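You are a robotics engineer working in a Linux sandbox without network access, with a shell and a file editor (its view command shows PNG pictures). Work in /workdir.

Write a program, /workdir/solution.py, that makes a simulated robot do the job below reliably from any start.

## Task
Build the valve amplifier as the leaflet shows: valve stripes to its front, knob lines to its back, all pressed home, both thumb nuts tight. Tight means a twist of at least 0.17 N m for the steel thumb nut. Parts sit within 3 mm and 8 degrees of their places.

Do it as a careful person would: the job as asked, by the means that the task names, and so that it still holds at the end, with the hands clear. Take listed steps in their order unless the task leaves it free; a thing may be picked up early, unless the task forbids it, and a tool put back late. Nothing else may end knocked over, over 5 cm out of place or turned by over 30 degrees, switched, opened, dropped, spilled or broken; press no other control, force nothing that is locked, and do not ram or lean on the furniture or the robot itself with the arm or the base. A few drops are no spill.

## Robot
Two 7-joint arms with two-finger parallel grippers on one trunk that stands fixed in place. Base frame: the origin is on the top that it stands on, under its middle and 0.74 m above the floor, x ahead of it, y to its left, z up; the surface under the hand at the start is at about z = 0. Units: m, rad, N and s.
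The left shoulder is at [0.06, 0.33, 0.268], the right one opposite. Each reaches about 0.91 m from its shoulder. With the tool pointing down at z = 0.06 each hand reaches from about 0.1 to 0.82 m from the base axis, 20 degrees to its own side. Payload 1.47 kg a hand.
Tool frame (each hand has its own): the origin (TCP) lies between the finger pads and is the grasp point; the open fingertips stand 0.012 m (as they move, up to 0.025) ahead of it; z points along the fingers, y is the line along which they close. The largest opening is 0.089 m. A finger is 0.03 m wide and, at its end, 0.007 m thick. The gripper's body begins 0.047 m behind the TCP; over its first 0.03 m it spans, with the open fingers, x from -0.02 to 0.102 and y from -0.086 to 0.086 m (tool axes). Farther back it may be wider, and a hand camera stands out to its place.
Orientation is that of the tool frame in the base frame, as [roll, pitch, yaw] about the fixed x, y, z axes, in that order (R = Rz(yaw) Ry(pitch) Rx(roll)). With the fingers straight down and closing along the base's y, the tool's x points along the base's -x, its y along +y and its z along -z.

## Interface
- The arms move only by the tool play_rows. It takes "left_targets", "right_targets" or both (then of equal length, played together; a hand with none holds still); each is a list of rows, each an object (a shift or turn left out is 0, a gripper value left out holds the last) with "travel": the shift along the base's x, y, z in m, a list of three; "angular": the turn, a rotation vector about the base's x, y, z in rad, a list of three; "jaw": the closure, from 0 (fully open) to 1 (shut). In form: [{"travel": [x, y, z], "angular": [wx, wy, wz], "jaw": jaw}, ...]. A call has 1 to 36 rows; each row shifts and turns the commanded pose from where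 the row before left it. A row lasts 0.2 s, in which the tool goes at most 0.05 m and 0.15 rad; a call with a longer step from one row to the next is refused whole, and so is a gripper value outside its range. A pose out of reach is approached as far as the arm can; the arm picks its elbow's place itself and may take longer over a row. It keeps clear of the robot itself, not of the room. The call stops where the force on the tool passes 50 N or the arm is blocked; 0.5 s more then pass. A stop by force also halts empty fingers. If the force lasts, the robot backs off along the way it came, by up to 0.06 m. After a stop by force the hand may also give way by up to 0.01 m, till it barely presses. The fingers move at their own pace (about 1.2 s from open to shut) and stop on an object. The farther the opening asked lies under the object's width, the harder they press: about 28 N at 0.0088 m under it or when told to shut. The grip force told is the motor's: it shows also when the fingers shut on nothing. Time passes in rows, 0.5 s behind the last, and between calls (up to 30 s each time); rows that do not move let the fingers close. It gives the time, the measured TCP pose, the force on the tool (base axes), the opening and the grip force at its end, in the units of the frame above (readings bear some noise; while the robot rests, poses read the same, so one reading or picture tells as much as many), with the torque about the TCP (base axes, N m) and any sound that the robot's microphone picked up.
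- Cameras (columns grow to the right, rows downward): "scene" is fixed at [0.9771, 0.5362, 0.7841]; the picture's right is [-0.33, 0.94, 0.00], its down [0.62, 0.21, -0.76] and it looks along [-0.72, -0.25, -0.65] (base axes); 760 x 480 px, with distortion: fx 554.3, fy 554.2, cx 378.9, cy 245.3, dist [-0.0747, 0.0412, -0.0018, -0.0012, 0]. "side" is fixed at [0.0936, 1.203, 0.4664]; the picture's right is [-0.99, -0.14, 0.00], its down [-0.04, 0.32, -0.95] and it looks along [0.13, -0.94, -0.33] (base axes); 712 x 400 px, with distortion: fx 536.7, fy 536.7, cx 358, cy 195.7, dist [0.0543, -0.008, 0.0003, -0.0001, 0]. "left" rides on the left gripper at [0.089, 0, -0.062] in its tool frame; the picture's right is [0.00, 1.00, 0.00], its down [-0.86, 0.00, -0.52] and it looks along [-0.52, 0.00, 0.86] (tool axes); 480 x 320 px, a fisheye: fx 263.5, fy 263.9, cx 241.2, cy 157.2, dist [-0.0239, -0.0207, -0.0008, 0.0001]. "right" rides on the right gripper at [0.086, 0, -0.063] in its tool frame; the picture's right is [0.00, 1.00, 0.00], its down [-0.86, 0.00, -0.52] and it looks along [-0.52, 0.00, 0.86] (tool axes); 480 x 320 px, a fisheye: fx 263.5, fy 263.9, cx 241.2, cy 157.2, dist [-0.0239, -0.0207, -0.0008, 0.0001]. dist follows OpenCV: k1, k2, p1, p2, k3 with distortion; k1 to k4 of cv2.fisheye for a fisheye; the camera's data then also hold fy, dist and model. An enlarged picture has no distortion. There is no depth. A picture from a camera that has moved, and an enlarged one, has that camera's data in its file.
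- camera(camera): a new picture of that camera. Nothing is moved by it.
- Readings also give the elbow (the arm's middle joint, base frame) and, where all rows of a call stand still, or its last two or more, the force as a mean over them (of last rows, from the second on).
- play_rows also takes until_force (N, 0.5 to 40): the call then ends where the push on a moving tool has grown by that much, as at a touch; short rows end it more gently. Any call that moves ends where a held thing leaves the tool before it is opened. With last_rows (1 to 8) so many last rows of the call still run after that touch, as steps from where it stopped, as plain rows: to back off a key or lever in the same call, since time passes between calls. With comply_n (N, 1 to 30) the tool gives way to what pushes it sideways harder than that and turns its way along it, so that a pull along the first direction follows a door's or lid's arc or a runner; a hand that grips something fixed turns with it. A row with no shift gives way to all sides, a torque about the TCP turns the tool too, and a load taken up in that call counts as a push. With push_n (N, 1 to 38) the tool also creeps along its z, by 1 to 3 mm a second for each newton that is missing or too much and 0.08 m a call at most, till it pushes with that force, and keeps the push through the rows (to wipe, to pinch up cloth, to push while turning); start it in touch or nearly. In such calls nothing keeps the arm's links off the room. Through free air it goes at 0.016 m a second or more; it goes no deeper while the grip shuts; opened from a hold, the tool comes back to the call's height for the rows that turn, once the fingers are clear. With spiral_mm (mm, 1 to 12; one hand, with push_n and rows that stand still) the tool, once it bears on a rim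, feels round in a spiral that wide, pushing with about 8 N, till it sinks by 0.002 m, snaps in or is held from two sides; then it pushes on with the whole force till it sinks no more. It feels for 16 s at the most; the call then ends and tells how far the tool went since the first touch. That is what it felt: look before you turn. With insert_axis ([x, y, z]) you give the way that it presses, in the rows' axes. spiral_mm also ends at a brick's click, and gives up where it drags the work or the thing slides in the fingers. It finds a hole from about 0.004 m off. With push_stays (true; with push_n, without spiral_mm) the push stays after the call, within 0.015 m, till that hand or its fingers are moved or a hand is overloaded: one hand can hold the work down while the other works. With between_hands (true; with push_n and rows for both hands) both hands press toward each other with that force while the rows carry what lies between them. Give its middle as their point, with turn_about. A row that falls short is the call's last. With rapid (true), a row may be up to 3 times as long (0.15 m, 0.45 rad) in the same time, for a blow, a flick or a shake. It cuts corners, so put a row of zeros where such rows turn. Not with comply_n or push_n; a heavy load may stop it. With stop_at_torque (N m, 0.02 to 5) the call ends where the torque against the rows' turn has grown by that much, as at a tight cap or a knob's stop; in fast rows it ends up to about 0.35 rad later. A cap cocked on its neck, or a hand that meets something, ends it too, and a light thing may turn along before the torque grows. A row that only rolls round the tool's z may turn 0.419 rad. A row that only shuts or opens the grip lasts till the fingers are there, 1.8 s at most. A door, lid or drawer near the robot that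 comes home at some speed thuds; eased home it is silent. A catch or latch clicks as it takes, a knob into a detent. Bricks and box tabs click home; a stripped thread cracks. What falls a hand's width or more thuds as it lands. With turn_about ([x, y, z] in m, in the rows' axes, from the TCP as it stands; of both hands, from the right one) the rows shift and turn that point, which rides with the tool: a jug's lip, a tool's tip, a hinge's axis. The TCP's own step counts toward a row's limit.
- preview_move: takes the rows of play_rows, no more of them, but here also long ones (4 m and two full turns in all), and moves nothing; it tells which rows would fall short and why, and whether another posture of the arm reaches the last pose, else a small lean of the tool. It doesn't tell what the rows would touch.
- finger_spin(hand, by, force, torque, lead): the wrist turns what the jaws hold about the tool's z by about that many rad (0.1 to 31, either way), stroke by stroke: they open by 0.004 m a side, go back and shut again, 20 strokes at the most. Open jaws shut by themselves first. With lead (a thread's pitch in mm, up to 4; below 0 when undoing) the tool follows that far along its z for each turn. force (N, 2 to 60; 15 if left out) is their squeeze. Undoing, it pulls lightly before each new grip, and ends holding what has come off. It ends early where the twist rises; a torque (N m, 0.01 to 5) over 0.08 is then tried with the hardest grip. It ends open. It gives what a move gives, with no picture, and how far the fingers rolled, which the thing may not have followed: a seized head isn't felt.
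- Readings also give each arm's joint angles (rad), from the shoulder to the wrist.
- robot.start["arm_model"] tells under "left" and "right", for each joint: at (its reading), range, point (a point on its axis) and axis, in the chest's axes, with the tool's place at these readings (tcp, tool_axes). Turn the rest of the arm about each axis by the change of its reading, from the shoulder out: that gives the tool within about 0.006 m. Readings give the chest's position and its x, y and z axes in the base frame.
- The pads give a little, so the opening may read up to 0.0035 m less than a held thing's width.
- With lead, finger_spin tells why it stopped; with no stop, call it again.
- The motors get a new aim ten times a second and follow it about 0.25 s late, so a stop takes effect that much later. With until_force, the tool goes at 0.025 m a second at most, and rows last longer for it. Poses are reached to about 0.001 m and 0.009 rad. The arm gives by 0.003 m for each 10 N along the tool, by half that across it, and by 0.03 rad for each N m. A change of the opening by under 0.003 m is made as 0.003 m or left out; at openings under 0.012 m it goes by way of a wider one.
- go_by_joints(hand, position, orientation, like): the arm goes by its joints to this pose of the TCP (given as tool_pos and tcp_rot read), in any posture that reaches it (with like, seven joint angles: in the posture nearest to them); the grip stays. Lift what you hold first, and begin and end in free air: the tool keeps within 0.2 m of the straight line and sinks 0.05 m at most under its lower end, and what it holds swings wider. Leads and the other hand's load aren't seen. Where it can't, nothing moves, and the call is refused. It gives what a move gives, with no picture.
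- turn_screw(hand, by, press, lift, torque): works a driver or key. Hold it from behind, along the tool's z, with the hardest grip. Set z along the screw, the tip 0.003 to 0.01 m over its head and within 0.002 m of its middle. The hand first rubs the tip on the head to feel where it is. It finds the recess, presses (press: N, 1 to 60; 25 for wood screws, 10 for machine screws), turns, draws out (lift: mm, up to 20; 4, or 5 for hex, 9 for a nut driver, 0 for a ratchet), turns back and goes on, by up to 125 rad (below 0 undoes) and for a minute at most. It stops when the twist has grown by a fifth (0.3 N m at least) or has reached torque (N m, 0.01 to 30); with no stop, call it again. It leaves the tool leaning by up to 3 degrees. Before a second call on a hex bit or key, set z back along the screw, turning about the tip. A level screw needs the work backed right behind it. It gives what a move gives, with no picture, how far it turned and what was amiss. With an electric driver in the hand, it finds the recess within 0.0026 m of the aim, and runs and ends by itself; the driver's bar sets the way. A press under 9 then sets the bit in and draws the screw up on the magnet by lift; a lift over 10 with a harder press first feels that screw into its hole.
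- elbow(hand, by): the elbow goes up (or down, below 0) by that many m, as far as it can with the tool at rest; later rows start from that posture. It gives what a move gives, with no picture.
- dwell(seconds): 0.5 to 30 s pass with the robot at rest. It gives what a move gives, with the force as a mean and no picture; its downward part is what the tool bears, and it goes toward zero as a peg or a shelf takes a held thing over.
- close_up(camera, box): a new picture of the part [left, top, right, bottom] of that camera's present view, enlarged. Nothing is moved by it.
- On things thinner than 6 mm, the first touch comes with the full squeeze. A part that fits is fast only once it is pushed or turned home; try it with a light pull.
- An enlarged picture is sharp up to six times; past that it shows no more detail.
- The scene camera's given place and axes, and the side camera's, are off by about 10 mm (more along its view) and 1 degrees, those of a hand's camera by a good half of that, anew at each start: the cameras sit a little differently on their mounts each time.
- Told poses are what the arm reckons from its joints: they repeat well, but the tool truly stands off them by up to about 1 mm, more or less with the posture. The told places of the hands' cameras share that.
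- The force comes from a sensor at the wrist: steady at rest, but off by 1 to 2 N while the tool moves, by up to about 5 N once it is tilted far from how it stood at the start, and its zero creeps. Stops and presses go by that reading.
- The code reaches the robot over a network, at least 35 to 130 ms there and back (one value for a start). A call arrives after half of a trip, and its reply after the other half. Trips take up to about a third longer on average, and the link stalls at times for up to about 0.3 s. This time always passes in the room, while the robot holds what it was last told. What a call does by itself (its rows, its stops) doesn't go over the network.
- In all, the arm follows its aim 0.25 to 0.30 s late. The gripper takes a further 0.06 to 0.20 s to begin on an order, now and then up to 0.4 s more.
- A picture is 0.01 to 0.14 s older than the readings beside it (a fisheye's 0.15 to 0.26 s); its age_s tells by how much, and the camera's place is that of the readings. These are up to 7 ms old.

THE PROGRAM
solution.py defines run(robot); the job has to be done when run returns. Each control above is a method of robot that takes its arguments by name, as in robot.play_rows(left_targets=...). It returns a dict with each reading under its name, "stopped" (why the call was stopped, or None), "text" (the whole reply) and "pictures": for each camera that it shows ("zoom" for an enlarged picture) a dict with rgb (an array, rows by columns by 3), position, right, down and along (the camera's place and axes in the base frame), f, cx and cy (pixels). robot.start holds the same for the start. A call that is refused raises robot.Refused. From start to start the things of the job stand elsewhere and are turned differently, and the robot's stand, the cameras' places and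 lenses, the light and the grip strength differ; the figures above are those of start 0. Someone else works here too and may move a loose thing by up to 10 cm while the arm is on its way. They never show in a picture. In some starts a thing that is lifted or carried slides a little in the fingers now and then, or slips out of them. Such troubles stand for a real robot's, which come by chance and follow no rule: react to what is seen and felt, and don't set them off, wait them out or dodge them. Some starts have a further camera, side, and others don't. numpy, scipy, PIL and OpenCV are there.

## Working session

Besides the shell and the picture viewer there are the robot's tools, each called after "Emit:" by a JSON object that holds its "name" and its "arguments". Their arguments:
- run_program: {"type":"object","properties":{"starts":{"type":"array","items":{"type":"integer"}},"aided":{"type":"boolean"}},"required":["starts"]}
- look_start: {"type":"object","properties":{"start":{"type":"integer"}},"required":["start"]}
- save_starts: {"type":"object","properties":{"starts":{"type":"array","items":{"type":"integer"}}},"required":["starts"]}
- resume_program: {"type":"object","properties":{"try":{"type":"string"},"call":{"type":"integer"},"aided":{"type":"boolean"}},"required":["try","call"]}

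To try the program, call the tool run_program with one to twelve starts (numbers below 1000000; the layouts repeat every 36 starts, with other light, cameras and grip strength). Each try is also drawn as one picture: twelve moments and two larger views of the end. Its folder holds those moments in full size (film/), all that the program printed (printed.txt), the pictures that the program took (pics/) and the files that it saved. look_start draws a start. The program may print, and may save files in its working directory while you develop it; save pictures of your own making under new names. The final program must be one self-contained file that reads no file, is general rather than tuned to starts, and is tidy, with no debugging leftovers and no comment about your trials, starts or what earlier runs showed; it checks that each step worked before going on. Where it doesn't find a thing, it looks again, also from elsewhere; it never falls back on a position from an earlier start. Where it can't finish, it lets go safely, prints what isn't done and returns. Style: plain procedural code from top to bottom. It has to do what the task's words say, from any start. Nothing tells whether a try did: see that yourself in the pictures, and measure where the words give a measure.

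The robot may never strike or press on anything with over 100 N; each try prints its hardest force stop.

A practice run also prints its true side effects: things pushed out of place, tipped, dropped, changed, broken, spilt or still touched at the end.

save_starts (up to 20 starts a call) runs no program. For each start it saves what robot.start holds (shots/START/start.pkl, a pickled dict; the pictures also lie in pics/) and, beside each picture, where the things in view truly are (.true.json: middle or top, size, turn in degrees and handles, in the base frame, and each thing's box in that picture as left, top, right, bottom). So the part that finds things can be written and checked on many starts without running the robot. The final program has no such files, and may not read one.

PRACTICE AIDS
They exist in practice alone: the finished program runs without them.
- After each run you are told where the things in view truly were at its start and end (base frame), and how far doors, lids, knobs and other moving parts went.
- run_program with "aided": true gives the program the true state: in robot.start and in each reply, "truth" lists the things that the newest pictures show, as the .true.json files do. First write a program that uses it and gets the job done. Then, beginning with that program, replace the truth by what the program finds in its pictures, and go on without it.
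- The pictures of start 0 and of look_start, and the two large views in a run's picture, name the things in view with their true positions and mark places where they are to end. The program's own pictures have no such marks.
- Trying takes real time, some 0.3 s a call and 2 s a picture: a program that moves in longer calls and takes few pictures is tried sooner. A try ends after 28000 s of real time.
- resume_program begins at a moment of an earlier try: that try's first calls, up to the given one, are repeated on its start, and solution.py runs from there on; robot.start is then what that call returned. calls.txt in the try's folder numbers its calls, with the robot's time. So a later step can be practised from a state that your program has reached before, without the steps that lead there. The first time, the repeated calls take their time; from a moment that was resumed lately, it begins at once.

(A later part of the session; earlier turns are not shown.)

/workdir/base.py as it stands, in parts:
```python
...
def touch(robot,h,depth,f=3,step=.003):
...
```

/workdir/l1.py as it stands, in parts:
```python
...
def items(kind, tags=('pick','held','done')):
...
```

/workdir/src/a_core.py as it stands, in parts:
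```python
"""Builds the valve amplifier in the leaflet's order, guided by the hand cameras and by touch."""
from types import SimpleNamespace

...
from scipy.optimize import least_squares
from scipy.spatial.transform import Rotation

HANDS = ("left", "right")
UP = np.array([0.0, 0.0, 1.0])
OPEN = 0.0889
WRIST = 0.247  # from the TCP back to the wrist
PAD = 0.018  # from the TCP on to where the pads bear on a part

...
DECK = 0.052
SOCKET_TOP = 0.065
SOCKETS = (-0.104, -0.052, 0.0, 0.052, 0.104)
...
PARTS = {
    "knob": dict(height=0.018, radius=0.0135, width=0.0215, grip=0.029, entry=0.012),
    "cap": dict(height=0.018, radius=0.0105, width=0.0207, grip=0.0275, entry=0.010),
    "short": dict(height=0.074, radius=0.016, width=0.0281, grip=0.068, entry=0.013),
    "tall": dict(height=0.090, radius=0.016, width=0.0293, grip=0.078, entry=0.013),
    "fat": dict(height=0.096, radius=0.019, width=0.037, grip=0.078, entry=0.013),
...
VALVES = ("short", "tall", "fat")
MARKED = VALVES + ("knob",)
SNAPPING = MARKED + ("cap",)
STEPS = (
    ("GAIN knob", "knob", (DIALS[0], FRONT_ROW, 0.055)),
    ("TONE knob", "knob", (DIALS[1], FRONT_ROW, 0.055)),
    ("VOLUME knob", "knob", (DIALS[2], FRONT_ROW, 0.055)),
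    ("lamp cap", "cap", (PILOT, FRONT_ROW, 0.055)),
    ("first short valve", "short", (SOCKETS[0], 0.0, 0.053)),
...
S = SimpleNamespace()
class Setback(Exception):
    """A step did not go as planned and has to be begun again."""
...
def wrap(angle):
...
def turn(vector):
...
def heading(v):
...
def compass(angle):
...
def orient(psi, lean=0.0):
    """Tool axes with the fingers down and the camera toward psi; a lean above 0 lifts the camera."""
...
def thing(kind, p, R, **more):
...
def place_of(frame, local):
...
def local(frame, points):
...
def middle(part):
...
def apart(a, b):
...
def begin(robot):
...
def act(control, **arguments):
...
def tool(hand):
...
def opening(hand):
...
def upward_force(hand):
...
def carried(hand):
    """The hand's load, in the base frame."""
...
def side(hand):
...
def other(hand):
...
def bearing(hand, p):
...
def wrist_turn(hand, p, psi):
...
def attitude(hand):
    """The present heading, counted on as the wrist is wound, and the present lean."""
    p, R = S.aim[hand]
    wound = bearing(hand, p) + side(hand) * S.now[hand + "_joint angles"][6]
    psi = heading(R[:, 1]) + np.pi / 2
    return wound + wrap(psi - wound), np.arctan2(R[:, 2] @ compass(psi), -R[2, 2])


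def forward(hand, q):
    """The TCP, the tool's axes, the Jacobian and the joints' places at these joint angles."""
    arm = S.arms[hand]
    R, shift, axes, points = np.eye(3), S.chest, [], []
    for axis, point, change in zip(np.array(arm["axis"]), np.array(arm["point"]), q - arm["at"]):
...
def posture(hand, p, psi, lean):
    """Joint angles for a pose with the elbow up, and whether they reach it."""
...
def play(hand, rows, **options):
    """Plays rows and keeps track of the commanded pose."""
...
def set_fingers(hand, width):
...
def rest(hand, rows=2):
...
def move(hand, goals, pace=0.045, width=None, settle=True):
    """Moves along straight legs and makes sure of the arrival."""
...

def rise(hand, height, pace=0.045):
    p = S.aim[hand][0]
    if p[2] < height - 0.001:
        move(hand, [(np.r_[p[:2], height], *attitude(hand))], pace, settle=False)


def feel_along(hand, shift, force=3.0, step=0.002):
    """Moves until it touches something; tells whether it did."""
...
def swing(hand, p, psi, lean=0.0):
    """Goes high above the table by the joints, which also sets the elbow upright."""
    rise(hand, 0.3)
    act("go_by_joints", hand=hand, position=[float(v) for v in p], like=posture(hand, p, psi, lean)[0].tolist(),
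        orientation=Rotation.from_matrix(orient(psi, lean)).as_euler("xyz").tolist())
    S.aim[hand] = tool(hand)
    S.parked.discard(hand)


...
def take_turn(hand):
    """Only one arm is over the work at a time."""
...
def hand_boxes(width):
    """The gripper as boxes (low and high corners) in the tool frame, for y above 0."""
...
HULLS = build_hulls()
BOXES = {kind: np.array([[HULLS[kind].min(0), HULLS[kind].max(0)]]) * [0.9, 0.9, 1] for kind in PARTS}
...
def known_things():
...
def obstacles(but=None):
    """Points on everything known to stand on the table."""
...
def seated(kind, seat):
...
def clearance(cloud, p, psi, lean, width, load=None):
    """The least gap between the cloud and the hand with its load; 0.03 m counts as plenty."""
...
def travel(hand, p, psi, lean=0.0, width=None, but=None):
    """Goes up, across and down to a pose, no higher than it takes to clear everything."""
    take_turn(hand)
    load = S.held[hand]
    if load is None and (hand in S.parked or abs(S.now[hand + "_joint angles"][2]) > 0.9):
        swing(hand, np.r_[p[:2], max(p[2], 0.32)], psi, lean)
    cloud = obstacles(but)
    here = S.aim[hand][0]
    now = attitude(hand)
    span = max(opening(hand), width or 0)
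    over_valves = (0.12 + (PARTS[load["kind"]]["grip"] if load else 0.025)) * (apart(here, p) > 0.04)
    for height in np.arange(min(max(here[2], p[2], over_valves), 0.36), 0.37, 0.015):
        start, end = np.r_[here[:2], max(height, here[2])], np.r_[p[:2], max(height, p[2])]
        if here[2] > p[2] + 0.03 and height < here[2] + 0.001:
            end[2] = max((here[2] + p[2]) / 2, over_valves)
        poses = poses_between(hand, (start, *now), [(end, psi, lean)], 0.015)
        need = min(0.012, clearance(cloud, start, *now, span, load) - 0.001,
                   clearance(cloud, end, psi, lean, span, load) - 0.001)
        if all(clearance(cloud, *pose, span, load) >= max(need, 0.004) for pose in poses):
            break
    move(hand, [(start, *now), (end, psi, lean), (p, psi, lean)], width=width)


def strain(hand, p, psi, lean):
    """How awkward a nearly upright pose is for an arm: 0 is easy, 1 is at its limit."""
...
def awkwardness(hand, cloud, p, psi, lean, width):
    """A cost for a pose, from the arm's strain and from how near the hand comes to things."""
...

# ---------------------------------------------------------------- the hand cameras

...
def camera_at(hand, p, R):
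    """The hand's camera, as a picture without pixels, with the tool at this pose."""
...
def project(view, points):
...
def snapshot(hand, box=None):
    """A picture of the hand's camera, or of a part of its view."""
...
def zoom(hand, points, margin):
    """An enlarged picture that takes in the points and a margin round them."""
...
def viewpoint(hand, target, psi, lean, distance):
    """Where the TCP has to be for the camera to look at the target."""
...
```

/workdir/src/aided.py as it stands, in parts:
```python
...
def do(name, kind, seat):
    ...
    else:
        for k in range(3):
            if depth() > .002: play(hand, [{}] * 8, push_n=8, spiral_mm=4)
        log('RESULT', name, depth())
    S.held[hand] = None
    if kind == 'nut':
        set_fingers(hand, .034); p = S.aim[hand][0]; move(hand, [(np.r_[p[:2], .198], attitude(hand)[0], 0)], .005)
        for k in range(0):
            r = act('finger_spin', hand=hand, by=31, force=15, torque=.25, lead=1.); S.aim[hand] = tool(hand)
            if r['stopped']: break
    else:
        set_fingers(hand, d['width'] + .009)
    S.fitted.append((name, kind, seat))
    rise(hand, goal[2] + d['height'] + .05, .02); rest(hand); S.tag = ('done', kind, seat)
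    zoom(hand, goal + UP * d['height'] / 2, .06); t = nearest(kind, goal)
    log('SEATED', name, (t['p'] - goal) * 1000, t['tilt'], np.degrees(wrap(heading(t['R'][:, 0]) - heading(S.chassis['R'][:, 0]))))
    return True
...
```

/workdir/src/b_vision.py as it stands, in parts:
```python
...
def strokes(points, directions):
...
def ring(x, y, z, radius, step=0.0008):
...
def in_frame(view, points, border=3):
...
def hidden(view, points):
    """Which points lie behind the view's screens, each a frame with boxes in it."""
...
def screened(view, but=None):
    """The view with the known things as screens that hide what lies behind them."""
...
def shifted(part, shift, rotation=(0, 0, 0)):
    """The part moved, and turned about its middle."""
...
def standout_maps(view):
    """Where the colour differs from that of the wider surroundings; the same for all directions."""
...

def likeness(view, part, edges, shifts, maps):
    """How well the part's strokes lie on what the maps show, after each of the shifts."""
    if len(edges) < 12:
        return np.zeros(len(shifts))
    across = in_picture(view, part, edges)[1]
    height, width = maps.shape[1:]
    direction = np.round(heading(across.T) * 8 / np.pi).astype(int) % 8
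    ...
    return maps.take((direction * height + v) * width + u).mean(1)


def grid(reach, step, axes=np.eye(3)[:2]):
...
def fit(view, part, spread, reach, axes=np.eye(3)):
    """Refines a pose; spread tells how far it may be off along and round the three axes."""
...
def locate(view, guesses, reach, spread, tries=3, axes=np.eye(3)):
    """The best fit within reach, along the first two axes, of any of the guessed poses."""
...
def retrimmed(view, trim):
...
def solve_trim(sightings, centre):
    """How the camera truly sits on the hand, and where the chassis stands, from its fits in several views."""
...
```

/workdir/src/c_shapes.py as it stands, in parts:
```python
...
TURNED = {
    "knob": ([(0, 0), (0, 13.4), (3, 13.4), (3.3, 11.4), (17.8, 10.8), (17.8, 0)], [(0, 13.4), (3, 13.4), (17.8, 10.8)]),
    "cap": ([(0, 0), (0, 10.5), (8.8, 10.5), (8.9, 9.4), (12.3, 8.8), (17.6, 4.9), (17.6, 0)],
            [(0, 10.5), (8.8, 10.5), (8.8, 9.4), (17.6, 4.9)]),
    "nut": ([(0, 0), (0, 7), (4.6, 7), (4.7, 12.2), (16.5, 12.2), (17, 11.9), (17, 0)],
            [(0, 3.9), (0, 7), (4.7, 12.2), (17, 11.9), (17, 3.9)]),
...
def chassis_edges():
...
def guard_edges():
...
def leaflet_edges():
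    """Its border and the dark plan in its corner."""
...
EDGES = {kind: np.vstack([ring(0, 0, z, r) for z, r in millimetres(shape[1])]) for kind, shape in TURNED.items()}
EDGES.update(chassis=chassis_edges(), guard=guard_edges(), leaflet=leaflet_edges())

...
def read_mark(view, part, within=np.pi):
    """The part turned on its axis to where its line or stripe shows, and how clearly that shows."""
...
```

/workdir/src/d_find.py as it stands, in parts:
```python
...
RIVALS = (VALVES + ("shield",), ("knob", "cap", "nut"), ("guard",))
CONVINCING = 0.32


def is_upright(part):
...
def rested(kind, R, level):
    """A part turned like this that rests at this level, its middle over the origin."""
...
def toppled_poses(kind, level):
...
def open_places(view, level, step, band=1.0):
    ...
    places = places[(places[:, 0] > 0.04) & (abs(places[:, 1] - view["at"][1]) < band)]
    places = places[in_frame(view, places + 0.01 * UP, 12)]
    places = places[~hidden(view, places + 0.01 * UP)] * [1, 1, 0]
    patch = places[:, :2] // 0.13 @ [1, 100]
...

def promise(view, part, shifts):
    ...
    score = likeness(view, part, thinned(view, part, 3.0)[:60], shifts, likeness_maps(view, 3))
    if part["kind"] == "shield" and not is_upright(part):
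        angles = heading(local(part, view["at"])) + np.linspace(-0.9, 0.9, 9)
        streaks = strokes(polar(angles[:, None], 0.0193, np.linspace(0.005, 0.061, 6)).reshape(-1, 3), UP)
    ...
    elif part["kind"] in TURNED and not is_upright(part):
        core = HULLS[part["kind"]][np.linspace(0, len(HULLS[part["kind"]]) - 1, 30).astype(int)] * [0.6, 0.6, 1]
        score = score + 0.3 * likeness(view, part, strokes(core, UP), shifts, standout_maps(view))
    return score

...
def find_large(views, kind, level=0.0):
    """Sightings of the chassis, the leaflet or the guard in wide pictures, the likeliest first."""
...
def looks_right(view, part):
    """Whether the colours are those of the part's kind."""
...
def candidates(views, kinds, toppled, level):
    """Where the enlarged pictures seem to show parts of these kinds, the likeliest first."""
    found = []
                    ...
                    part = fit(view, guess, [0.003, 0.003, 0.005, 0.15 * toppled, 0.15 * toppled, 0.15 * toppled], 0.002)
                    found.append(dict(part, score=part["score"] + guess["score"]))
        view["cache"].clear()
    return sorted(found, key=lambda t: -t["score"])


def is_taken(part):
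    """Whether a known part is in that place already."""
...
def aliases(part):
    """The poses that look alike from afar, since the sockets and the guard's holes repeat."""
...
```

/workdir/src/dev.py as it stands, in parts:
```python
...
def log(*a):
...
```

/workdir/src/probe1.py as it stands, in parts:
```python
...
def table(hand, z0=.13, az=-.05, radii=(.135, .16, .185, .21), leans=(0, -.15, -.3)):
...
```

View /workdir/v/a.png

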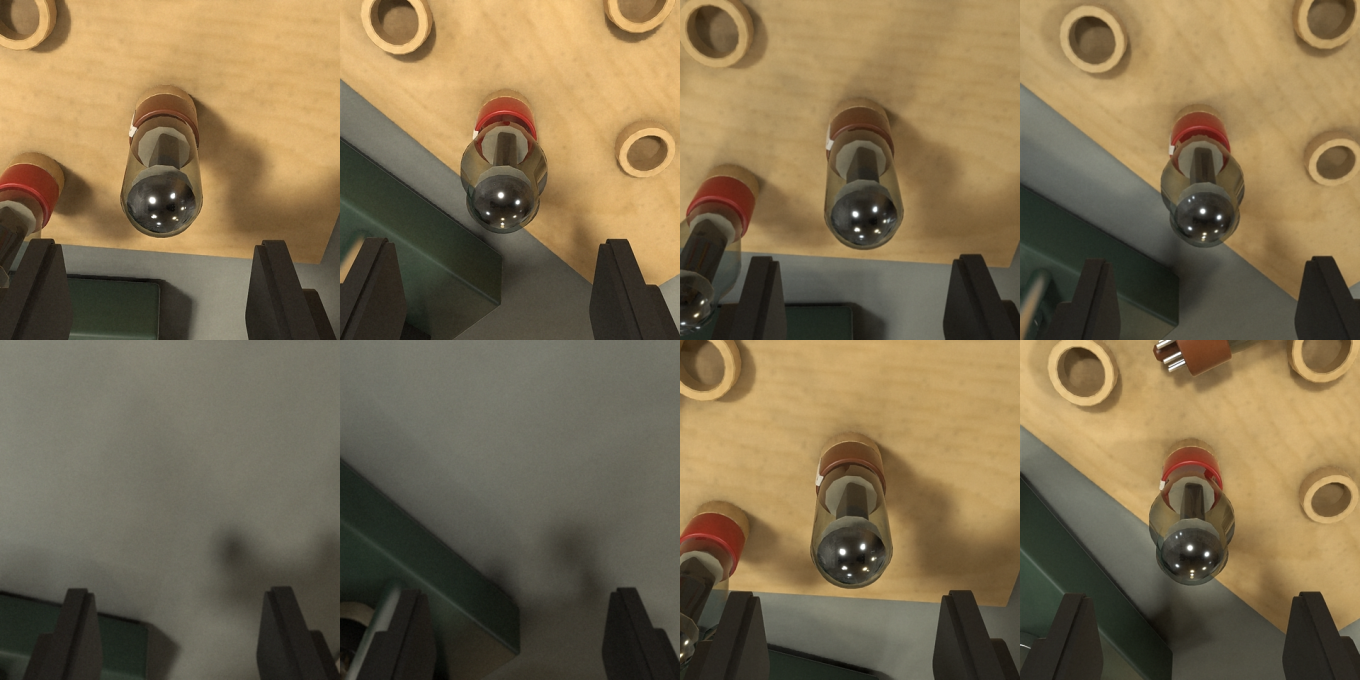

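```bash
cd /workdir; python3 - <<'E'
s=open('src/a_core.py').read()
def rep(a,b):
    global s
    assert s.count(a)==1,(a,s.count(a)); s=s.replace(a,b)
rep('''    p, R = S.aim[hand]
    wound = bearing(hand, p) + side(hand) * S.now[hand + "_joint angles"][6]
    psi = heading(R[:, 1]) + np.pi / 2
    return wound + wrap(psi - wound), np.arctan2(R[:, 2] @ compass(psi), -R[2, 2])
''','''    p, R = S.aim[hand]
    psi = heading(R[:, 1]) + np.pi / 2
    lean = np.arctan2(R[:, 2] @ compass(psi), -R[2, 2])
    wound = bearing(hand, p) + side(hand) * S.now[hand + "_joint angles"][6] * (not is_tilted(lean))
    return wound + wrap(psi - wound), lean


def is_tilted(lean):
    return not -0.3 < lean < 0.5
''')
rep('''def rise(hand, height, pace=0.045):
    p = S.aim[hand][0]
    if p[2] < height - 0.001:
        move(hand, [(np.r_[p[:2], height], *attitude(hand))], pace, settle=False)
''','''def rise(hand, height, pace=0.045):
    gap = height - S.aim[hand][0][2]
    if gap > 0.001:
        count = min(int(gap / pace) + 1, 36)
        if play(hand, [{"travel": [0.0, 0.0, float(gap / count)]}] * count)["stopped"]:
            raise Setback(f"the {hand} hand could not rise: {S.now['stopped']}")
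''')
rep('''    if load is None and (hand in S.parked or abs(S.now[hand + "_joint angles"][2]) > 0.9):
        swing(hand, np.r_[p[:2], max(p[2], 0.32)], psi, lean)
''','''    far = apart(S.aim[hand][0], p) > 0.04 or Rotation.from_matrix(S.aim[hand][1] @ orient(psi, lean).T).magnitude() > 0.7
    slumped = load is None and abs(S.now[hand + "_joint angles"][2]) > 0.7
    if hand in S.parked or far and (slumped or is_tilted(lean) or is_tilted(attitude(hand)[1])):
        swing(hand, np.r_[p[:2], max(p[2], HIGH)], psi, lean)
''')
rep('OPEN = 0.0889\n','OPEN = 0.0889\nHIGH = 0.32  # a hand at this height is over everything\n')
rep('''    rise(hand, 0.3)
    act("go_by''','''    rise(hand, HIGH - 0.02)
    act("go_by''')
rep('''# ---------------------------------------------------------------- the hand cameras''','''def tilted_awkwardness(hand, cloud, p, psi, lean, width):
    """The same for a hand at any lean, whose wrist and forearm may come low."""
    gap = clearance(cloud, p, psi, lean, width)
    if gap < 0.001:
        return 100.0
    cost = 300 * max(0, 0.008 - gap)
    low, high = np.array(S.arms[hand]["range"]).T
    for height in (p[2], (p[2] + HIGH) / 2, HIGH):
        q, reached = posture(hand, np.r_[p[:2], height], psi, lean)
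        if not reached:
            return 100.0
        joints = forward(hand, q)[3]
        links = np.vstack([np.linspace(joints[3], joints[4], 7)[2:], np.linspace(joints[5], joints[6], 3)])
        room = min(links[:, 2].min() - 0.03, cdist(links, cloud[::7]).min()) - 0.06
        slack = min((q - low).min(), (high - q).min(), abs(q[5]), q[3] - 0.5, apart(p, S.shoulder[other(hand)]))
        cost += 150 * max(0, 0.02 - room) + 8 * max(0, 0.35 - slack)
    return cost


def underside(lean, width):
    """How far the hand's lowest corner is over the TCP."""
    return (hand_boxes(width) * orient(0.0, lean)[2]).min(1).sum(1).min()


def lowest(part):
    return place_of(part, HULLS[part["kind"]])[:, 2].min()


# ---------------------------------------------------------------- the hand cameras''')
rep('from scipy.spatial.transform','from scipy.spatial.distance import cdist\nfrom scipy.spatial.transform')
open('src/a_core.py','w').write(s)

s=open('src/c_shapes.py').read()
rep('EDGES.update(chassis=chassis_edges(), guard=guard_edges(), leaflet=leaflet_edges())',
    'EDGES.update(chassis=chassis_edges(), guard=guard_edges(), leaflet=leaflet_edges(),\n             cup=np.vstack([ring(0, 0, 0.012, 0.011), ring(0, 0, 0.012, 0.0145)]))')
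open('src/c_shapes.py','w').write(s)

s=open('src/b_vision.py').read()
rep('''def likeness(view, part''','''def novelty_maps(view):
    """Where the table looks different from an earlier picture taken from the same place."""
    cache = view["cache"]
    if "novelty" not in cache:
        earlier = retrimmed(view["earlier"], S.trim[view["hand"]])
        corners = grid(0.1, 0.2) + np.r_[view["at"][:2], 0.005]
        warp = cv2.getPerspectiveTransform(*(project(v, corners).astype(np.float32) for v in (earlier, view)))
        before = cv2.warpPerspective(earlier["rgb"], warp, view["rgb"].shape[1::-1], borderMode=cv2.BORDER_REPLICATE)
        now, then = (cv2.GaussianBlur(image.astype(np.float32), (0, 0), 2.0) + 10 for image in (view["rgb"], before))
        change = np.log(now / then)
        change -= np.median(change, (0, 1))
        cache["novelty"] = np.tile(np.tanh(4 * abs(change).max(2)) ** 2, (8, 1, 1))
    return cache["novelty"]


def likeness(view, part''')
open('src/b_vision.py','w').write(s)

s=open('src/d_find.py').read()
rep('''    if part["kind"] == "shield" and not is_upright(part):
''','''    hull = HULLS[part["kind"]]
    core = strokes(hull[np.linspace(0, len(hull) - 1, 30).astype(int)] * [0.6, 0.6, 1], UP)
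    if "earlier" in view and part["kind"] in TURNED:
        score = score + 0.6 * likeness(view, part, core, shifts, novelty_maps(view))
    elif part["kind"] == "shield" and not is_upright(part):
''')
rep('''        core = HULLS[part["kind"]][np.linspace(0, len(HULLS[part["kind"]]) - 1, 30).astype(int)] * [0.6, 0.6, 1]
        score = score + 0.3 * likeness(view, part, strokes(core, UP), shifts, standout_maps(view))
''','''        score = score + 0.3 * likeness(view, part, core, shifts, standout_maps(view))
''')
rep('''    places = places[in_frame(view, places + 0.01 * UP, 12)]
''','''    if level >= DECK:
        places = places[(abs(local(S.chassis, places))[:, :2] < [0.16, 0.095]).all(1)]
    places = places[in_frame(view, places + 0.01 * UP, 12)]
''')
rep('''                    found.append(dict(part, score=part["score"] + guess["score"]))
        view["cache"].clear()
    return sorted(found, key=lambda t: -t["score"])
''','''                    found.append(dict(part, score=part["score"] + guess["score"], level=level, toppled=toppled))
        view["cache"].clear()
    return found
''')
rep('"""Where the enlarged pictures seem to show parts of these kinds, the likeliest first."""','"""Where the enlarged pictures seem to show parts of these kinds."""')
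rep('CONVINCING = 0.32\n','CONVINCING = 0.32\nSTATIONS = {"left": (0.7, 0.5, 0.3, 0.1, -0.1), "right": (-0.3, -0.5)}\n')
s+='''

def best_of(fits):
    return max(fits, key=lambda t: t["score"], default=dict(score=0.0))


def overview(hand, y):
    """A wide picture and two enlarged halves of it, from high over a strip of the table."""
    take_turn(hand)
    psi, lean = side(hand) * np.sign(side(hand) * y - 0.2) * np.pi / 2, 0.32
    p = np.array([0.38, y, 0.45]) - orient(psi, lean) @ S.mount[hand][0]
    here = S.aim[hand][0]
    if hand in S.parked or here[2] < 0.33 or apart(here, p) > 0.3 or abs(wrap(attitude(hand)[0] - psi)) > 1:
        swing(hand, p, psi, lean)
    move(hand, [(p, psi, lean)], width=0.0)
    if S.held[hand] is None and opening(hand) > 0.005:
        set_fingers(hand, 0.0)
    views = [snapshot(hand, box) for box in (None, (55, 0, 255, 200), (225, 0, 425, 200))]
    first = S.first_views.setdefault((hand, y), views)
    return views if first is views else [dict(view, earlier=earlier) for view, earlier in zip(views, first)]


def is_in_sight(hand, p, R, target):
    """Whether a hand at this pose has the target well in view, and near enough."""
    view = dict(camera_at(hand, p, R), screens=[(t, BOXES[t["kind"]]) for t in known_things()])
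    u, v = project(view, target) - [view["cx"], view["cy"]]
    distance = np.linalg.norm(target - view["at"])
    return abs(u) < 130 and -115 < v < 15 and 0.25 < distance < 0.48 and not hidden(view, target[None] + 0.003 * UP)[0]


def look_at(points, margin):
    """An enlarged picture of some points, from where a hand is or from a viewpoint that it goes to."""
    target = np.atleast_2d(points).mean(0)
    hands = S.calibrated or HANDS
    for hand in hands:
        if hand not in S.parked and is_in_sight(hand, *tool(hand), target):
            return zoom(hand, points, margin)
    cloud, options = obstacles(), []
    for hand, psi, lean in product(hands, np.radians(np.arange(0, 360, 30)), (0.15, 0.45)):
        p = viewpoint(hand, target, psi, lean, 0.38)
        detour = 0.3 * abs(wrap(psi - attitude(hand)[0])) + (hand in S.parked)
        blind = not is_in_sight(hand, p, orient(psi, lean), target)
        options.append((awkwardness(hand, cloud, p, psi, lean, 0.0) + detour + 5 * blind, hand, psi, lean, p))
    for cost, hand, psi, lean, p in sorted(options, key=lambda option: option[0])[:3]:
        if cost < 20 and succeeds(travel, hand, p, psi, lean, 0.0):
            return zoom(hand, points, margin)
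    raise Setback("no hand gets a view of that place")


def succeeds(action, *arguments):
    try:
        action(*arguments)
    except Setback as setback:
        print("Setback:", setback)
        return False
    return True


def confirmed(guess):
    """The chassis or the guard as a closer look shows it, if it does."""
    kind = guess["kind"]
    height = SOCKET_TOP if kind == "chassis" else 0.0
    view = look_at(place_of(guess, [[-0.145, 0, height], [0.145, 0, height]]), 0.04)
    view = screened(view) if kind == "guard" else view
    fits = [locate(view, [alias], 0.016, [0.004, 0.004, 0.005, 0.01, 0.01, 0.03], 2) for alias in aliases(guess)]
    best = best_of(t for t in fits if kind == "guard" or looks_right(view, t))
    return best if best["score"] > 0.42 else None


def find_chassis(views):
    S.chassis = None
    for guess in find_large(views, "chassis")[:3]:
        seen = confirmed(guess)
        if seen:
            S.chassis = thing("chassis", seen["p"] * [1, 1, 0], turn(UP * heading(seen["R"][:, 0])))
            return


def calibrate(hand):
    """Looks at the sockets from several sides to learn how the camera sits and just where the chassis is."""
    centre = min(SOCKETS[1:4], key=lambda x: abs(x) + strain(hand, place_of(S.chassis, [x, 0, 0.14]),
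                                                              bearing(hand, S.chassis["p"]) + 2.1, 0.0))
    spot = place_of(S.chassis, [centre, 0, 0])
    sockets = place_of(S.chassis, [[centre + x, 0, SOCKET_TOP] for x in SOCKETS[1:4]])
    spread, sightings = [0.003, 0.003, 0.004, 0.01, 0.01, 0.02], []
    for twist, height, back in ((-2.1, 0.25, 0.04), (-2.1, 0.14, 0.0), (0.0, 0.14, 0.0), (2.1, 0.14, 0.0)):
        psi = bearing(hand, spot) + twist
        if succeeds(travel, hand, spot + height * UP - back * compass(psi), psi, 0.0, OPEN):
            view = zoom(hand, sockets, 0.03)
            seen = fit(view, locate(view, [S.chassis], 0.02, spread), spread, 0.0003)
            if seen["score"] > 0.42:
                sightings.append((view, seen))
    if len(sightings) >= 3:
        S.trim[hand], S.chassis = solve_trim(sightings, centre)
        S.calibrated.append(hand)


def missing(kind):
    """Whether fewer parts of a kind are known than the leaflet asks for."""
    known = [t["kind"] for t in S.loose + list(S.held.values()) if t] + [step[1] for step in S.fitted]
    return known.count(kind) < [step[1] for step in STEPS].count(kind)


def recognise(view, guess):
    """The part that an enlarged picture shows near the guess, among those that look alike from afar."""
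    fits = []
    for kind in next(group for group in RIVALS if guess["kind"] in group):
        shapes = toppled_poses(kind, guess["level"]) if guess["toppled"] else [rested(kind, np.eye(3), guess["level"])]
        guesses = [shifted(shape, middle(guess) * [1, 1, 0]) for shape in shapes]
        fits.append(locate(view, guesses, 0.018, [0.003, 0.003, 0.005] + [0.15 * guess["toppled"]] * 3))
    return best_of(t for t in fits if looks_right(view, t))


def take_stock(guesses, tries):
    """Has a closer look at the likeliest guesses, and lists the parts that it bears out."""
    barren = []
    for guess in sorted(guesses, key=lambda t: -t["score"]):
        rivals = next(group for group in RIVALS if guess["kind"] in group)
        if len(barren) == tries or not any(missing(t["kind"]) for t in guesses):
            return
        tried = any(t["toppled"] == guess["toppled"] and t["kind"] in rivals and apart(middle(t), middle(guess)) < 0.012
                    for t in barren)
        if tried or is_taken(guess) or not any(missing(kind) for kind in rivals):
            continue
        try:
            part = recognise(screened(look_at(middle(guess), 0.06)), guess)
        except Setback:
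            part = dict(score=0.0)
        if part["score"] > CONVINCING and not is_taken(part):
            S.loose.append(part)
        else:
            barren.append(guess)


def find_guard(views, level):
    for guess in find_large(views, "guard", level)[:2]:
        seen = confirmed(guess) if missing("guard") and guess["score"] > CONVINCING else None
        if seen:
            S.loose.append(seen)


def survey():
    """Finds the chassis, the leaflet and the parts."""
    views = []
    for hand in HANDS:
        if S.chassis is None or apart(S.chassis["p"], S.shoulder[hand]) < 0.5:
            views += [view for y in STATIONS[hand] for view in overview(hand, y)]
        if S.chassis is None:
            find_chassis(views)
    if S.chassis is None:
        raise Setback("the chassis is nowhere to be seen")
    for hand in HANDS[::-1]:
        if apart(S.chassis["p"], S.shoulder[hand]) < 0.53:
            calibrate(hand)
    if not S.calibrated:
        raise Setback("the chassis does not show clearly enough")
    views = [retrimmed(view, S.trim[view["hand"]]) for view in views]
    leaflet = best_of(find_large(views, "leaflet"))
    S.leaflet = leaflet if leaflet["score"] > 0.55 else None
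    find_guard(views, 0.02)
    for kinds in RIVALS[:2]:
        take_stock(candidates(views, kinds, False, 0.007), 3)
    for kind in filter(missing, TURNED):
        take_stock(candidates(views, [kind], True, 0.004), 6)


def search_for(kind):
    """Looks for a part that is not where it was: first near there, then everywhere."""
    last = S.last_seen.get(kind, S.chassis["p"])
    levels = (0.005, DECK) + (0.1575,) * any(step[1] == "guard" for step in S.fitted)
    stations = [(hand, y) for hand in HANDS for y in STATIONS[hand]]
    seen = []
    for hand, y in sorted(stations, key=lambda s: abs(s[1] - last[1]) + (s[0] not in S.calibrated)):
        views = overview(hand, y)
        if kind == "guard":
            for level in (0.02, 0.003):
                find_guard(views, level)
        else:
            take_stock([guess for toppled in (False, True) for level in levels
                        for guess in candidates(views, [kind], toppled, level)], 4)
        if any(t["kind"] == kind for t in S.loose):
            return
        seen += [{key: value for key, value in view.items() if key != "earlier"} for view in views]
    for toppled in (False, True) * (kind != "guard"):
        take_stock(candidates(seen, [kind], toppled, 0.005), 10)
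'''
open('src/d_find.py','w').write(s)
s=open('src/a_core.py').read()
rep('from types import','from itertools import product\nfrom types import')
open('src/a_core.py','w').write(s)
E
cat > src/e_work.py <<'E'


# ---------------------------------------------------------------- picking up

CLEAR_MARK = 0.42


def extent(part):
    """The two ends of the part's axis."""
    return place_of(part, [[0, 0, 0], [0, 0, PARTS[part["kind"]]["height"]]])


def close_look(hand, part, margin):
    kind = part["kind"]
    return zoom(hand, extent(part), PARTS[kind]["radius"] + (0.04 if kind == "guard" else margin))


def forget(part):
    S.loose = [t for t in S.loose if t is not part]
    S.last_seen[part["kind"]] = middle(part)


def examine(hand, part):
    """Brings what is known of a loose part up to date from close by."""
    view = screened(close_look(hand, part, 0.018), part)
    tilt = 0.02 if is_upright(part) else 0.1
    seen = locate(view, [part], 0.014, [0.002, 0.002, 0.004, tilt, tilt, max(tilt, 0.03)])
    if seen["score"] < CONVINCING - 0.04:
        forget(part)
        raise Setback(f"the {part['kind']} is not where it was")
    part.update(seen)
    return view


def hold_pose(part, psi, lean):
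    """The TCP's place for holding an upright part."""
    p = part["p"] + UP * (PARTS[part["kind"]]["grip"] - PAD) - PAD * orient(psi, lean)[:, 2]
    return np.r_[p[:2], max(p[2], 0.027)]


def hover_height(kind):
    return max(0.045, PARTS[kind]["height"] - PARTS[kind]["grip"] + 0.05)


def choose_grasp(part, seat):
    """The cost, the hand, its headings at the part and at the seat, and its lean."""
    kind = part["kind"]
    goal, cloud, width = seated(kind, seat), obstacles(part), PARTS[kind]["width"]
    angles = np.radians(np.arange(0, 360, 10))
    pick_psi, seat_psi = heading(part["R"][:, 0]) + angles, heading(goal["R"][:, 0]) + angles
    rules = np.zeros((36, 36))
    if kind in MARKED:
        rules += 1000 * (1 - np.eye(36))
    if kind in VALVES:
        rules += 3 * np.maximum(0, abs(wrap(angles + np.pi / 2)) - 0.8)
    if kind == "guard":
        rules += 1000 * (np.arange(36) % 18 + np.arange(36)[:, None] % 18)
    options = []
    for hand in S.calibrated:
        cramped = kind not in VALVES and min(apart(t["p"], S.shoulder[hand]) for t in (part, goal)) < 0.2
        for lean in (0.0, -0.12, -0.24) if cramped else (0.0,):
            at_part, at_seat = (
                np.array([awkwardness(hand, cloud[apart(cloud, t["p"]) < 0.22], hold_pose(t, psi, lean), psi, lean,
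                                      width + spare) for psi in psis])
                for t, psis, spare in ((part, pick_psi, 0.016), (goal, seat_psi, 0.008)))
            winding = abs(wrist_turn(hand, part["p"], pick_psi)[:, None] - wrist_turn(hand, goal["p"], seat_psi))
            if apart(S.aim[hand][0], part["p"]) < 0.03:
                at_part += 0.3 * abs(wrap(pick_psi - attitude(hand)[0]))
            cost = rules + at_part[:, None] + at_seat + 0.15 * winding - 2 * lean + 0.3 * (hand in S.parked)
            i, j = np.unravel_index(cost.argmin(), cost.shape)
            options.append((cost[i, j], hand, pick_psi[i], seat_psi[j], lean))
    return min(options)


def pick_upright(part, seat):
    """Hovers over a part until its place and its mark are certain, and takes it as the seat needs it."""
    kind = part["kind"]
    _, hand, psi, seat_psi, lean = choose_grasp(part, seat)
    for _ in range(6):
        spot, viewer = hold_pose(part, psi, lean), (hand, psi)
        travel(hand, spot + UP * hover_height(kind), psi, lean, PARTS[kind]["width"] + 0.02)
        view = examine(hand, part)
        marked, contrast = read_mark(view, part) if kind in MARKED else (part, 1.0)
        part["R"] = marked["R"] if contrast > CLEAR_MARK else part["R"] @ turn(UP * 1.6)
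        _, hand, psi, seat_psi, lean = choose_grasp(part, seat)
        same_view = hand == viewer[0] and (kind not in VALVES or abs(wrap(psi - viewer[1])) < 0.6)
        if contrast > CLEAR_MARK and same_view and apart(spot, hold_pose(part, psi, lean)) < 0.008:
            part["R"] = turn(UP * (psi - seat_psi + heading(S.chassis["R"][:, 0])))
            return take(hand, part, hold_pose(part, psi, lean), psi, lean)
    raise Setback(f"the mark on the {kind} does not show")


def take(hand, part, p, psi, lean):
    """Goes down round a part, grips it and lifts it."""
    kind = part["kind"]
    width = PARTS[kind]["width"]
    travel(hand, p + UP * hover_height(kind), psi, lean, width + 0.02)
    touched = feel_along(hand, p - S.aim[hand][0], 5, 0.004)
    blocked = touched and tool(hand)[0][2] > p[2] + 0.008
    unloaded = upward_force(hand) if not touched else 0.0
    if not blocked:
        set_fingers(hand, 0.0)
    if blocked or abs(opening(hand) - width) > 0.004:
        set_fingers(hand, max(width, opening(hand)) + 0.012)
        S.failed_grips.append(middle(part))
        forget(part)
        raise Setback(f"the fingers missed the {kind}")
    p, R = tool(hand)
    load = thing(kind, (part["p"] - p) @ R, R.T @ part["R"])
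    S.held[hand] = shifted(load, middle(load) * [0, -1, 0])
    forget(part)
    S.vacated.append(part)
    rise(hand, p[2] + 0.022, 0.008)
    if unloaded - upward_force(hand) > (3.5 if kind == "guard" else 2.2):
        work_loose(hand, p, unloaded)


def work_loose(hand, p, unloaded):
    raise Setback("something came up with it")


def holds(hand):
    load = S.held[hand]
    return load is not None and abs(opening(hand) - PARTS[load["kind"]]["width"]) < 0.005


def inspect_load(hand, mark=True):
    """Sees how the part sits between the fingers now; tells how clearly its mark shows."""
    if not holds(hand):
        raise Setback("the part has left the fingers")
    p, R = tool(hand)
    kind = S.held[hand]["kind"]
    for _ in range(3):
        expected = carried(hand)
        view = close_look(hand, expected, 0.01)
        guesses = [shifted(expected, 0, R[:, 1] * tilt) for tilt in (0.0, -0.15, 0.15, -0.3, 0.3)]
        tilt = 0.01 if PARTS[kind]["height"] < 0.03 else 0.03
        fits = [locate(view, group, reach, [0.002, 0.002, 0.0004, 0.002, 0.002, tilt], 3, R.T[[0, 2, 1]])
                for group, reach in ((guesses[:1], 0.004), (guesses, 0.02))]
        seen = fits[1] if fits[1]["score"] > fits[0]["score"] + 0.04 else fits[0]
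        if seen["score"] < 0.2:
            raise Setback(f"the {kind} does not show between the fingers")
        contrast = 0.0
        if kind in MARKED and mark:
            marked, contrast = read_mark(view, seen, 0.5)
            seen = marked if contrast > CLEAR_MARK else seen
        S.held[hand] = thing(kind, (seen["p"] - p) @ R, R.T @ seen["R"])
        if np.linalg.norm(middle(seen) - middle(expected)) < 0.005:
            break
    return contrast


def let_go(hand, spare=0.009):
    part = carried(hand)
    set_fingers(hand, PARTS[part["kind"]]["width"] + spare)
    S.held[hand] = None
    S.last_seen[part["kind"]] = middle(part)
    return part


# ---------------------------------------------------------------- standing up what has toppled

def righting_lean(load):
    """The lean at which the hand holds its load upright."""
    return np.arctan2(load["R"][0, 2], -load["R"][2, 2])


def resting_places(kind):
    """Where parts have stood and nothing stands now: cups for valves, level ground for the others."""
    places = []
    for part in S.vacated:
        cup = part["kind"] in VALVES and is_upright(part)
        level = not is_upright(part) or part["kind"] in ("knob", "cap", "shield") or part["kind"] == kind
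        place = np.r_[middle(part)[:2], lowest(part)]
        if (cup if kind in VALVES else level and not cup) and place[2] < 0.03:
            places.append(place)
    return [p for p in places if not is_taken(thing(kind, p, np.eye(3)))]


def release_pose(load, place, psi):
    """The TCP, lean, remaining tilt and fall for leaving the load at a place, as upright as the hand can."""
    width = PARTS[load["kind"]]["width"]
    wanted = righting_lean(load)
    lean = np.clip(wanted, -0.6, 1.25 if PARTS[load["kind"]]["height"] > 0.03 else 1.1)
    R = orient(psi, lean)
    part = thing(load["kind"], R @ load["p"], R @ load["R"])
    p = place - np.r_[part["p"][:2], lowest(part)]
    fall = max(0.0, 0.002 - (p[2] - place[2]) - underside(lean, width))
    return p + fall * UP, lean, abs(wanted - lean), fall


def ways_to_release(hand, load, cloud, places):
    """Costs, places and headings for leaving the load upright, the best first."""
    kind, ways = load["kind"], []
    for place, psi in product(places, np.radians(np.arange(0, 360, 20))):
        p, lean, tilt, fall = release_pose(load, place, psi)
        cost = 4 * tilt + 200 * fall + 100 * (tilt > (0.04 if kind in VALVES else 0.25 if kind == "shield" else 9))
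        if cost < 100:
            cost += tilted_awkwardness(hand, cloud, p, psi, lean, PARTS[kind]["width"] + 0.014)
        ways.append((cost, place, psi))
    return sorted(ways, key=lambda way: way[0])


def toppled_holds(part):
    """Poses of the hand round a toppled part, each with the part as the hand would then hold it."""
    kind = part["kind"]
    height, floor = PARTS[kind]["height"], lowest(part)
    ends = [part] + [shifted(part, 0, part["R"][:, 1] * np.pi)] * (kind == "shield")
    stations = (0.045, 0.058) if kind in VALVES else (0.033, 0.043) if kind == "shield" else (height / 2,)
    psis = np.arange(0, 2 * np.pi, np.pi if abs(part["R"][2, 2]) < 0.95 else np.pi / 4)
    for end, along, psi, lean, x in product(ends, stations, psis + heading(part["R"][:, 2]),
                                            (-0.6, -0.48, -0.34, -0.15, 0.0, 0.45, 0.8, 1.0, 1.1), (-0.007, 0.0, 0.007)):
        R, point = orient(psi, lean), place_of(end, UP * along)
        p = point - R @ [x, 0, 0.01]
        p[2] = max(p[2], floor + 0.002 - underside(lean, PARTS[kind]["width"]))
        across, _, ahead = (point - p) @ R
        if abs(across) < 0.009 and ahead < 0.02 and (x == 0 or height < 0.03):
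            yield end, p, psi, lean, thing(kind, (end["p"] - p) @ R, R.T @ end["R"])


def choose_toppled_hold(part):
    """The cost, the hand, the part by the end that is to go up, and the pose for gripping it."""
    kind = part["kind"]
    own_place = [np.r_[middle(part)[:2], lowest(part)]] * (kind not in VALVES and lowest(part) < 0.03)
    places = resting_places(kind) + own_place
    if not places:
        raise Setback(f"there is no place to stand the {kind} up")
    around, others, holds = obstacles(), obstacles(part), []
    for hand, (end, p, psi, lean, load) in product(S.calibrated, toppled_holds(part)):
        _, _, tilt, fall = release_pose(load, places[0], 0.0)
        if tilt < 0.25 or PARTS[kind]["height"] < 0.03:
            cost = tilted_awkwardness(hand, around, p, psi, lean, PARTS[kind]["width"] + 0.018)
            holds.append((cost + 4 * tilt + 200 * fall, cost, hand, end, p, psi, lean, load))
    options = [(cost + ways_to_release(hand, load, others, places)[0][0], hand, end, p, psi, lean)
               for _, cost, hand, end, p, psi, lean, load in sorted(holds, key=lambda hold: hold[0])[:4]]
    return min(options, key=lambda option: option[0])


def pick_toppled(part):
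    """Takes a toppled part with the hand leaning, so that the opposite lean stands it up."""
    kind = part["kind"]
    for _ in range(3):
        cost, hand, end, p, psi, lean = choose_toppled_hold(part)
        if cost >= 100:
            raise Setback(f"the hand cannot get round the {kind} as it lies")
        part.update(end)
        travel(hand, p + UP * hover_height(kind), psi, lean, PARTS[kind]["width"] + 0.02)
        expected = dict(part)
        examine(hand, part)
        shift, skew = middle(part) - middle(expected), wrap(heading(part["R"][:, 2]) - heading(expected["R"][:, 2]))
        skew *= abs(part["R"][2, 2]) < 0.95
        if np.linalg.norm(shift) < 0.007 and abs(skew) < 0.25:
            p = middle(part) + turn(UP * skew) @ (p - middle(expected))
            return take(hand, part, p, psi + skew, lean)
    raise Setback(f"the {kind} does not lie still")


def put_down(hand):
    """Leaves the load standing on a free place, to be taken again from above."""
    kind = S.held[hand]["kind"]
    for cost, place, psi in ways_to_release(hand, S.held[hand], obstacles(), resting_places(kind))[:4]:
        p, lean, _, _ = release_pose(S.held[hand], place, psi)
        if cost < 100 and succeeds(travel, hand, p + 0.04 * UP - 0.035 * compass(psi) * (kind in VALVES), psi, lean):
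            break
    else:
        raise Setback(f"there is no way to put the {kind} down")
    if kind in VALVES:
        cup = thing("cup", place, np.eye(3))
        view = zoom(hand, place + 0.012 * UP, 0.03)
        view["screens"].append((carried(hand), BOXES[kind]))
        cup = locate(screened(view), [cup], 0.012, [0.002, 0.002, 0.0005, 0, 0, 0])
        place = np.r_[cup["p"][:2], place[2]] if cup["score"] > CONVINCING else place
    inspect_load(hand, False)
    p, lean, _, fall = release_pose(S.held[hand], place, psi)
    move(hand, [(p + 0.04 * UP, psi, lean), (p + 0.018 * UP, psi, lean)], 0.015)
    feel_along(hand, -UP * (0.018 if fall else 0.024), 3, 0.0015)
    if kind in VALVES and not sinks_to(hand, place[2]):
        raise Setback(f"the {kind} does not go into the cup")
    part = let_go(hand, 0.016)
    S.loose.append(thing(kind, np.r_[part["p"][:2], place[2]], turn(UP * heading(S.chassis["R"][:, 0]))))
    rise(hand, p[2] + 0.06, 0.012)


# ---------------------------------------------------------------- fitting

def carry_pose(hand, seat, lift=0.0):
    """The pose that holds the load upright over its seat, and turned as the leaflet shows it."""
    load = S.held[hand]
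    lean = righting_lean(load)
    psi = heading(S.chassis["R"][:, 0]) - heading(orient(0.0, lean) @ load["R"][:, 0])
    return place_of(S.chassis, seat) + lift * UP - orient(psi, lean) @ load["p"], psi, lean


def can_be_fitted(hand, seat):
    """Whether the load can go onto its seat the way it is held."""
    kind = S.held[hand]["kind"]
    p, psi, lean = carry_pose(hand, seat)
    return (not is_tilted(lean) and is_upright(S.vacated[-1])
            and awkwardness(hand, obstacles(), p, psi, lean, PARTS[kind]["width"] + 0.004) < 20)


def recheck_chassis(hand, spot):
    """Brings the chassis's place up to date from a picture of the part of it round a spot."""
    view = screened(zoom(hand, spot, 0.055), S.chassis)
    view["screens"] += [(S.chassis, BOXES["chassis"])] + [(carried(h), BOXES[S.held[h]["kind"]]) for h in HANDS if S.held[h]]
    seen = locate(view, [S.chassis], 0.004, [0.0015, 0.0015, 0, 0, 0, 0.004])
    if seen["score"] < CONVINCING:
        raise Setback("the chassis is not where it was")
    S.chassis = thing("chassis", seen["p"], seen["R"])


def sinks_to(hand, level):
    """Eases the load from a rim down to a level, feeling for the hole if need be."""
    for _ in range(3):
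        height = carried(hand)["p"][2] - level
        if height > 0.0025:
            feel_along(hand, -UP * (height + 0.004), 9, max(0.001, height / 20))
        if carried(hand)["p"][2] - level < 0.0025:
            return True
        play(hand, [{}] * 8, push_n=8, spiral_mm=4, insert_axis=[0, 0, -1])
    return carried(hand)["p"][2] - level < 0.0025


def lower_onto(hand, seat):
    """Brings the load over its seat, lines it up by sight and lowers it by touch."""
    entry = PARTS[S.held[hand]["kind"]]["entry"]
    for _ in range(3):
        hover = carry_pose(hand, seat, entry + 0.02)
        travel(hand, *hover)
        recheck_chassis(hand, place_of(S.chassis, seat) + UP * entry)
        inspect_load(hand)
        if not can_be_fitted(hand, seat):
            raise Setback("the part has shifted too far in the fingers")
        if np.linalg.norm(carry_pose(hand, seat, entry + 0.02)[0] - hover[0]) < 0.005:
            break
    move(hand, [carry_pose(hand, seat, entry + 0.004)], 0.008)
    feel_along(hand, -UP * (entry + 0.008), 3, 0.0015)
    if carried(hand)["p"][2] - seat[2] > 0.0025:
        inspect_load(hand)
        if apart(carried(hand)["p"], place_of(S.chassis, seat)) > 0.003:
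            raise Setback("the part came down beside its seat")
    if not sinks_to(hand, seat[2]):
        raise Setback("the part does not go down onto its seat")


def straighten(hand, seat):
    """Centres the entered part and turns its mark right."""
    for _ in range(3):
        inspect_load(hand)
        p, psi, lean = carry_pose(hand, seat)
        here, skew = S.aim[hand][0], abs(wrap(psi - attitude(hand)[0]))
        if skew > 0.03 or apart(p, here) > 0.001:
            move(hand, [(np.r_[p[:2], here[2]], psi, lean)], 0.004)
        if skew < 0.06:
            return


def press_home(hand, seat):
    """Pushes until the part is heard to snap in."""
    kind = S.held[hand]["kind"]
    for force in (25, 30, 35):
        if S.snapped:
            return
        if kind in MARKED:
            straighten(hand, seat)
        play(hand, [{}] * 8, push_n=force, insert_axis=[0, 0, -1])
        if not S.snapped:
            regrip(hand, seat)
    if not S.snapped:
        raise Setback("the part does not snap in")


def regrip(hand, seat):
    """Lets the entered part right itself, and takes hold of it squarely again."""
    psi, lean = attitude(hand)
    part = let_go(hand, 0.008)
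    part = thing(part["kind"], np.r_[place_of(S.chassis, seat)[:2], part["p"][2]], turn(UP * heading(part["R"][:, 0])))
    move(hand, [(hold_pose(part, psi, lean), psi, lean)], 0.004)
    set_fingers(hand, 0.0)
    p, R = tool(hand)
    S.held[hand] = thing(part["kind"], (part["p"] - p) @ R, R.T @ part["R"])


def tighten(hand, seat):
    """Spins the nut down until the wrist feels the twist."""
    centre = place_of(S.chassis, seat)
    let_go(hand)
    for _ in range(7):
        move(hand, [(np.r_[centre[:2], 0.196], attitude(hand)[0], 0.0)], 0.005)
        reply = act("finger_spin", hand=hand, by=31, force=15, torque=0.25, lead=1.0)
        S.aim[hand] = tool(hand)
        if "torque" in (reply["stopped"] or ""):
            return
    raise Setback("the nut does not come tight")


def inspect_seat(hand, kind, seat):
    """The part as it shows on its seat once the hand is off it."""
    goal = seated(kind, seat)
    rise(hand, goal["p"][2] + PARTS[kind]["height"] + 0.05, 0.02)
    rest(hand)
    view = screened(close_look(hand, goal, 0.02), S.chassis)
    seen = locate(view, [goal], 0.006, [0.001, 0.001, 0.002, 0.02, 0.02, 0.01])
    marked, contrast = read_mark(view, seen, 0.6) if kind in MARKED else (seen, 0.0)
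    return marked if contrast > CLEAR_MARK else seen


def fit_load(hand, seat):
    """Puts the load in its place, makes it fast and checks the result."""
    kind = S.held[hand]["kind"]
    S.snapped = False
    lower_onto(hand, seat)
    if kind in SNAPPING:
        press_home(hand, seat)
    if kind == "nut":
        tighten(hand, seat)
        seat = np.add(seat, [0, 0, -0.006])
    else:
        let_go(hand)
    seen = inspect_seat(hand, kind, seat)
    miss = local(seated(kind, seat), seen["p"])
    skew = wrap(heading(seen["R"][:, 0]) - heading(S.chassis["R"][:, 0]))
    log("VERIFY", kind, seen["score"], miss * 1000, np.degrees(skew))


# ---------------------------------------------------------------- the job

def next_part(kind):
    """The part of this kind to use next; one that stands comes first."""
    if not any(t["kind"] == kind for t in S.loose):
        search_for(kind)
    parts = [t for t in S.loose if t["kind"] == kind]
    if not parts:
        raise Setback(f"no {kind} is to be found")
    return min(parts, key=lambda t: apart(t["p"], S.chassis["p"]) + (not is_upright(t)))


def recover():
    """After a setback: notes what the hands still hold, lifts them clear and finds the chassis again."""
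    for hand in HANDS:
        S.aim[hand] = tool(hand)
        if S.held[hand] and not holds(hand):
            let_go(hand)
        if hand not in S.parked:
            rise(hand, S.aim[hand][0][2] + 0.02, 0.005)
            rise(hand, 0.25)


def carry_out(name, kind, seat):
    for _ in range(10):
        try:
            hand = next((h for h in HANDS if S.held[h]), None)
            if hand is None:
                part = next_part(kind)
                pick_upright(part, seat) if is_upright(part) else pick_toppled(part)
            elif can_be_fitted(hand, seat):
                return fit_load(hand, seat)
            else:
                put_down(hand)
        except Setback as setback:
            print(f"{name}: {setback}")
            recover()
    raise Setback(f"the {name} would not go on")


def run(robot):
    begin(robot)
    try:
        survey()
        for step in STEPS:
            carry_out(*step)
            S.fitted.append(step)
    except Setback as setback:
        print("Stopped:", setback)
    for hand in HANDS:
        succeeds(park, hand)
    undone = [name for name, _, _ in STEPS[len(S.fitted):]]
    print("Not done: " + ", ".join(undone) if undone else "The amplifier is built.")
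E
cat src/a_core.py src/b_vision.py src/c_shapes.py src/d_find.py src/e_work.py > /tmp/s.py; python3 -m pyflakes /tmp/s.py 2>&1 | head; python3 -c "
import time;t=time.time();exec(open('/tmp/s.py').read());print(time.time()-t)"
```

```text
python3.13: No module named pyflakes
0.39727234840393066
```

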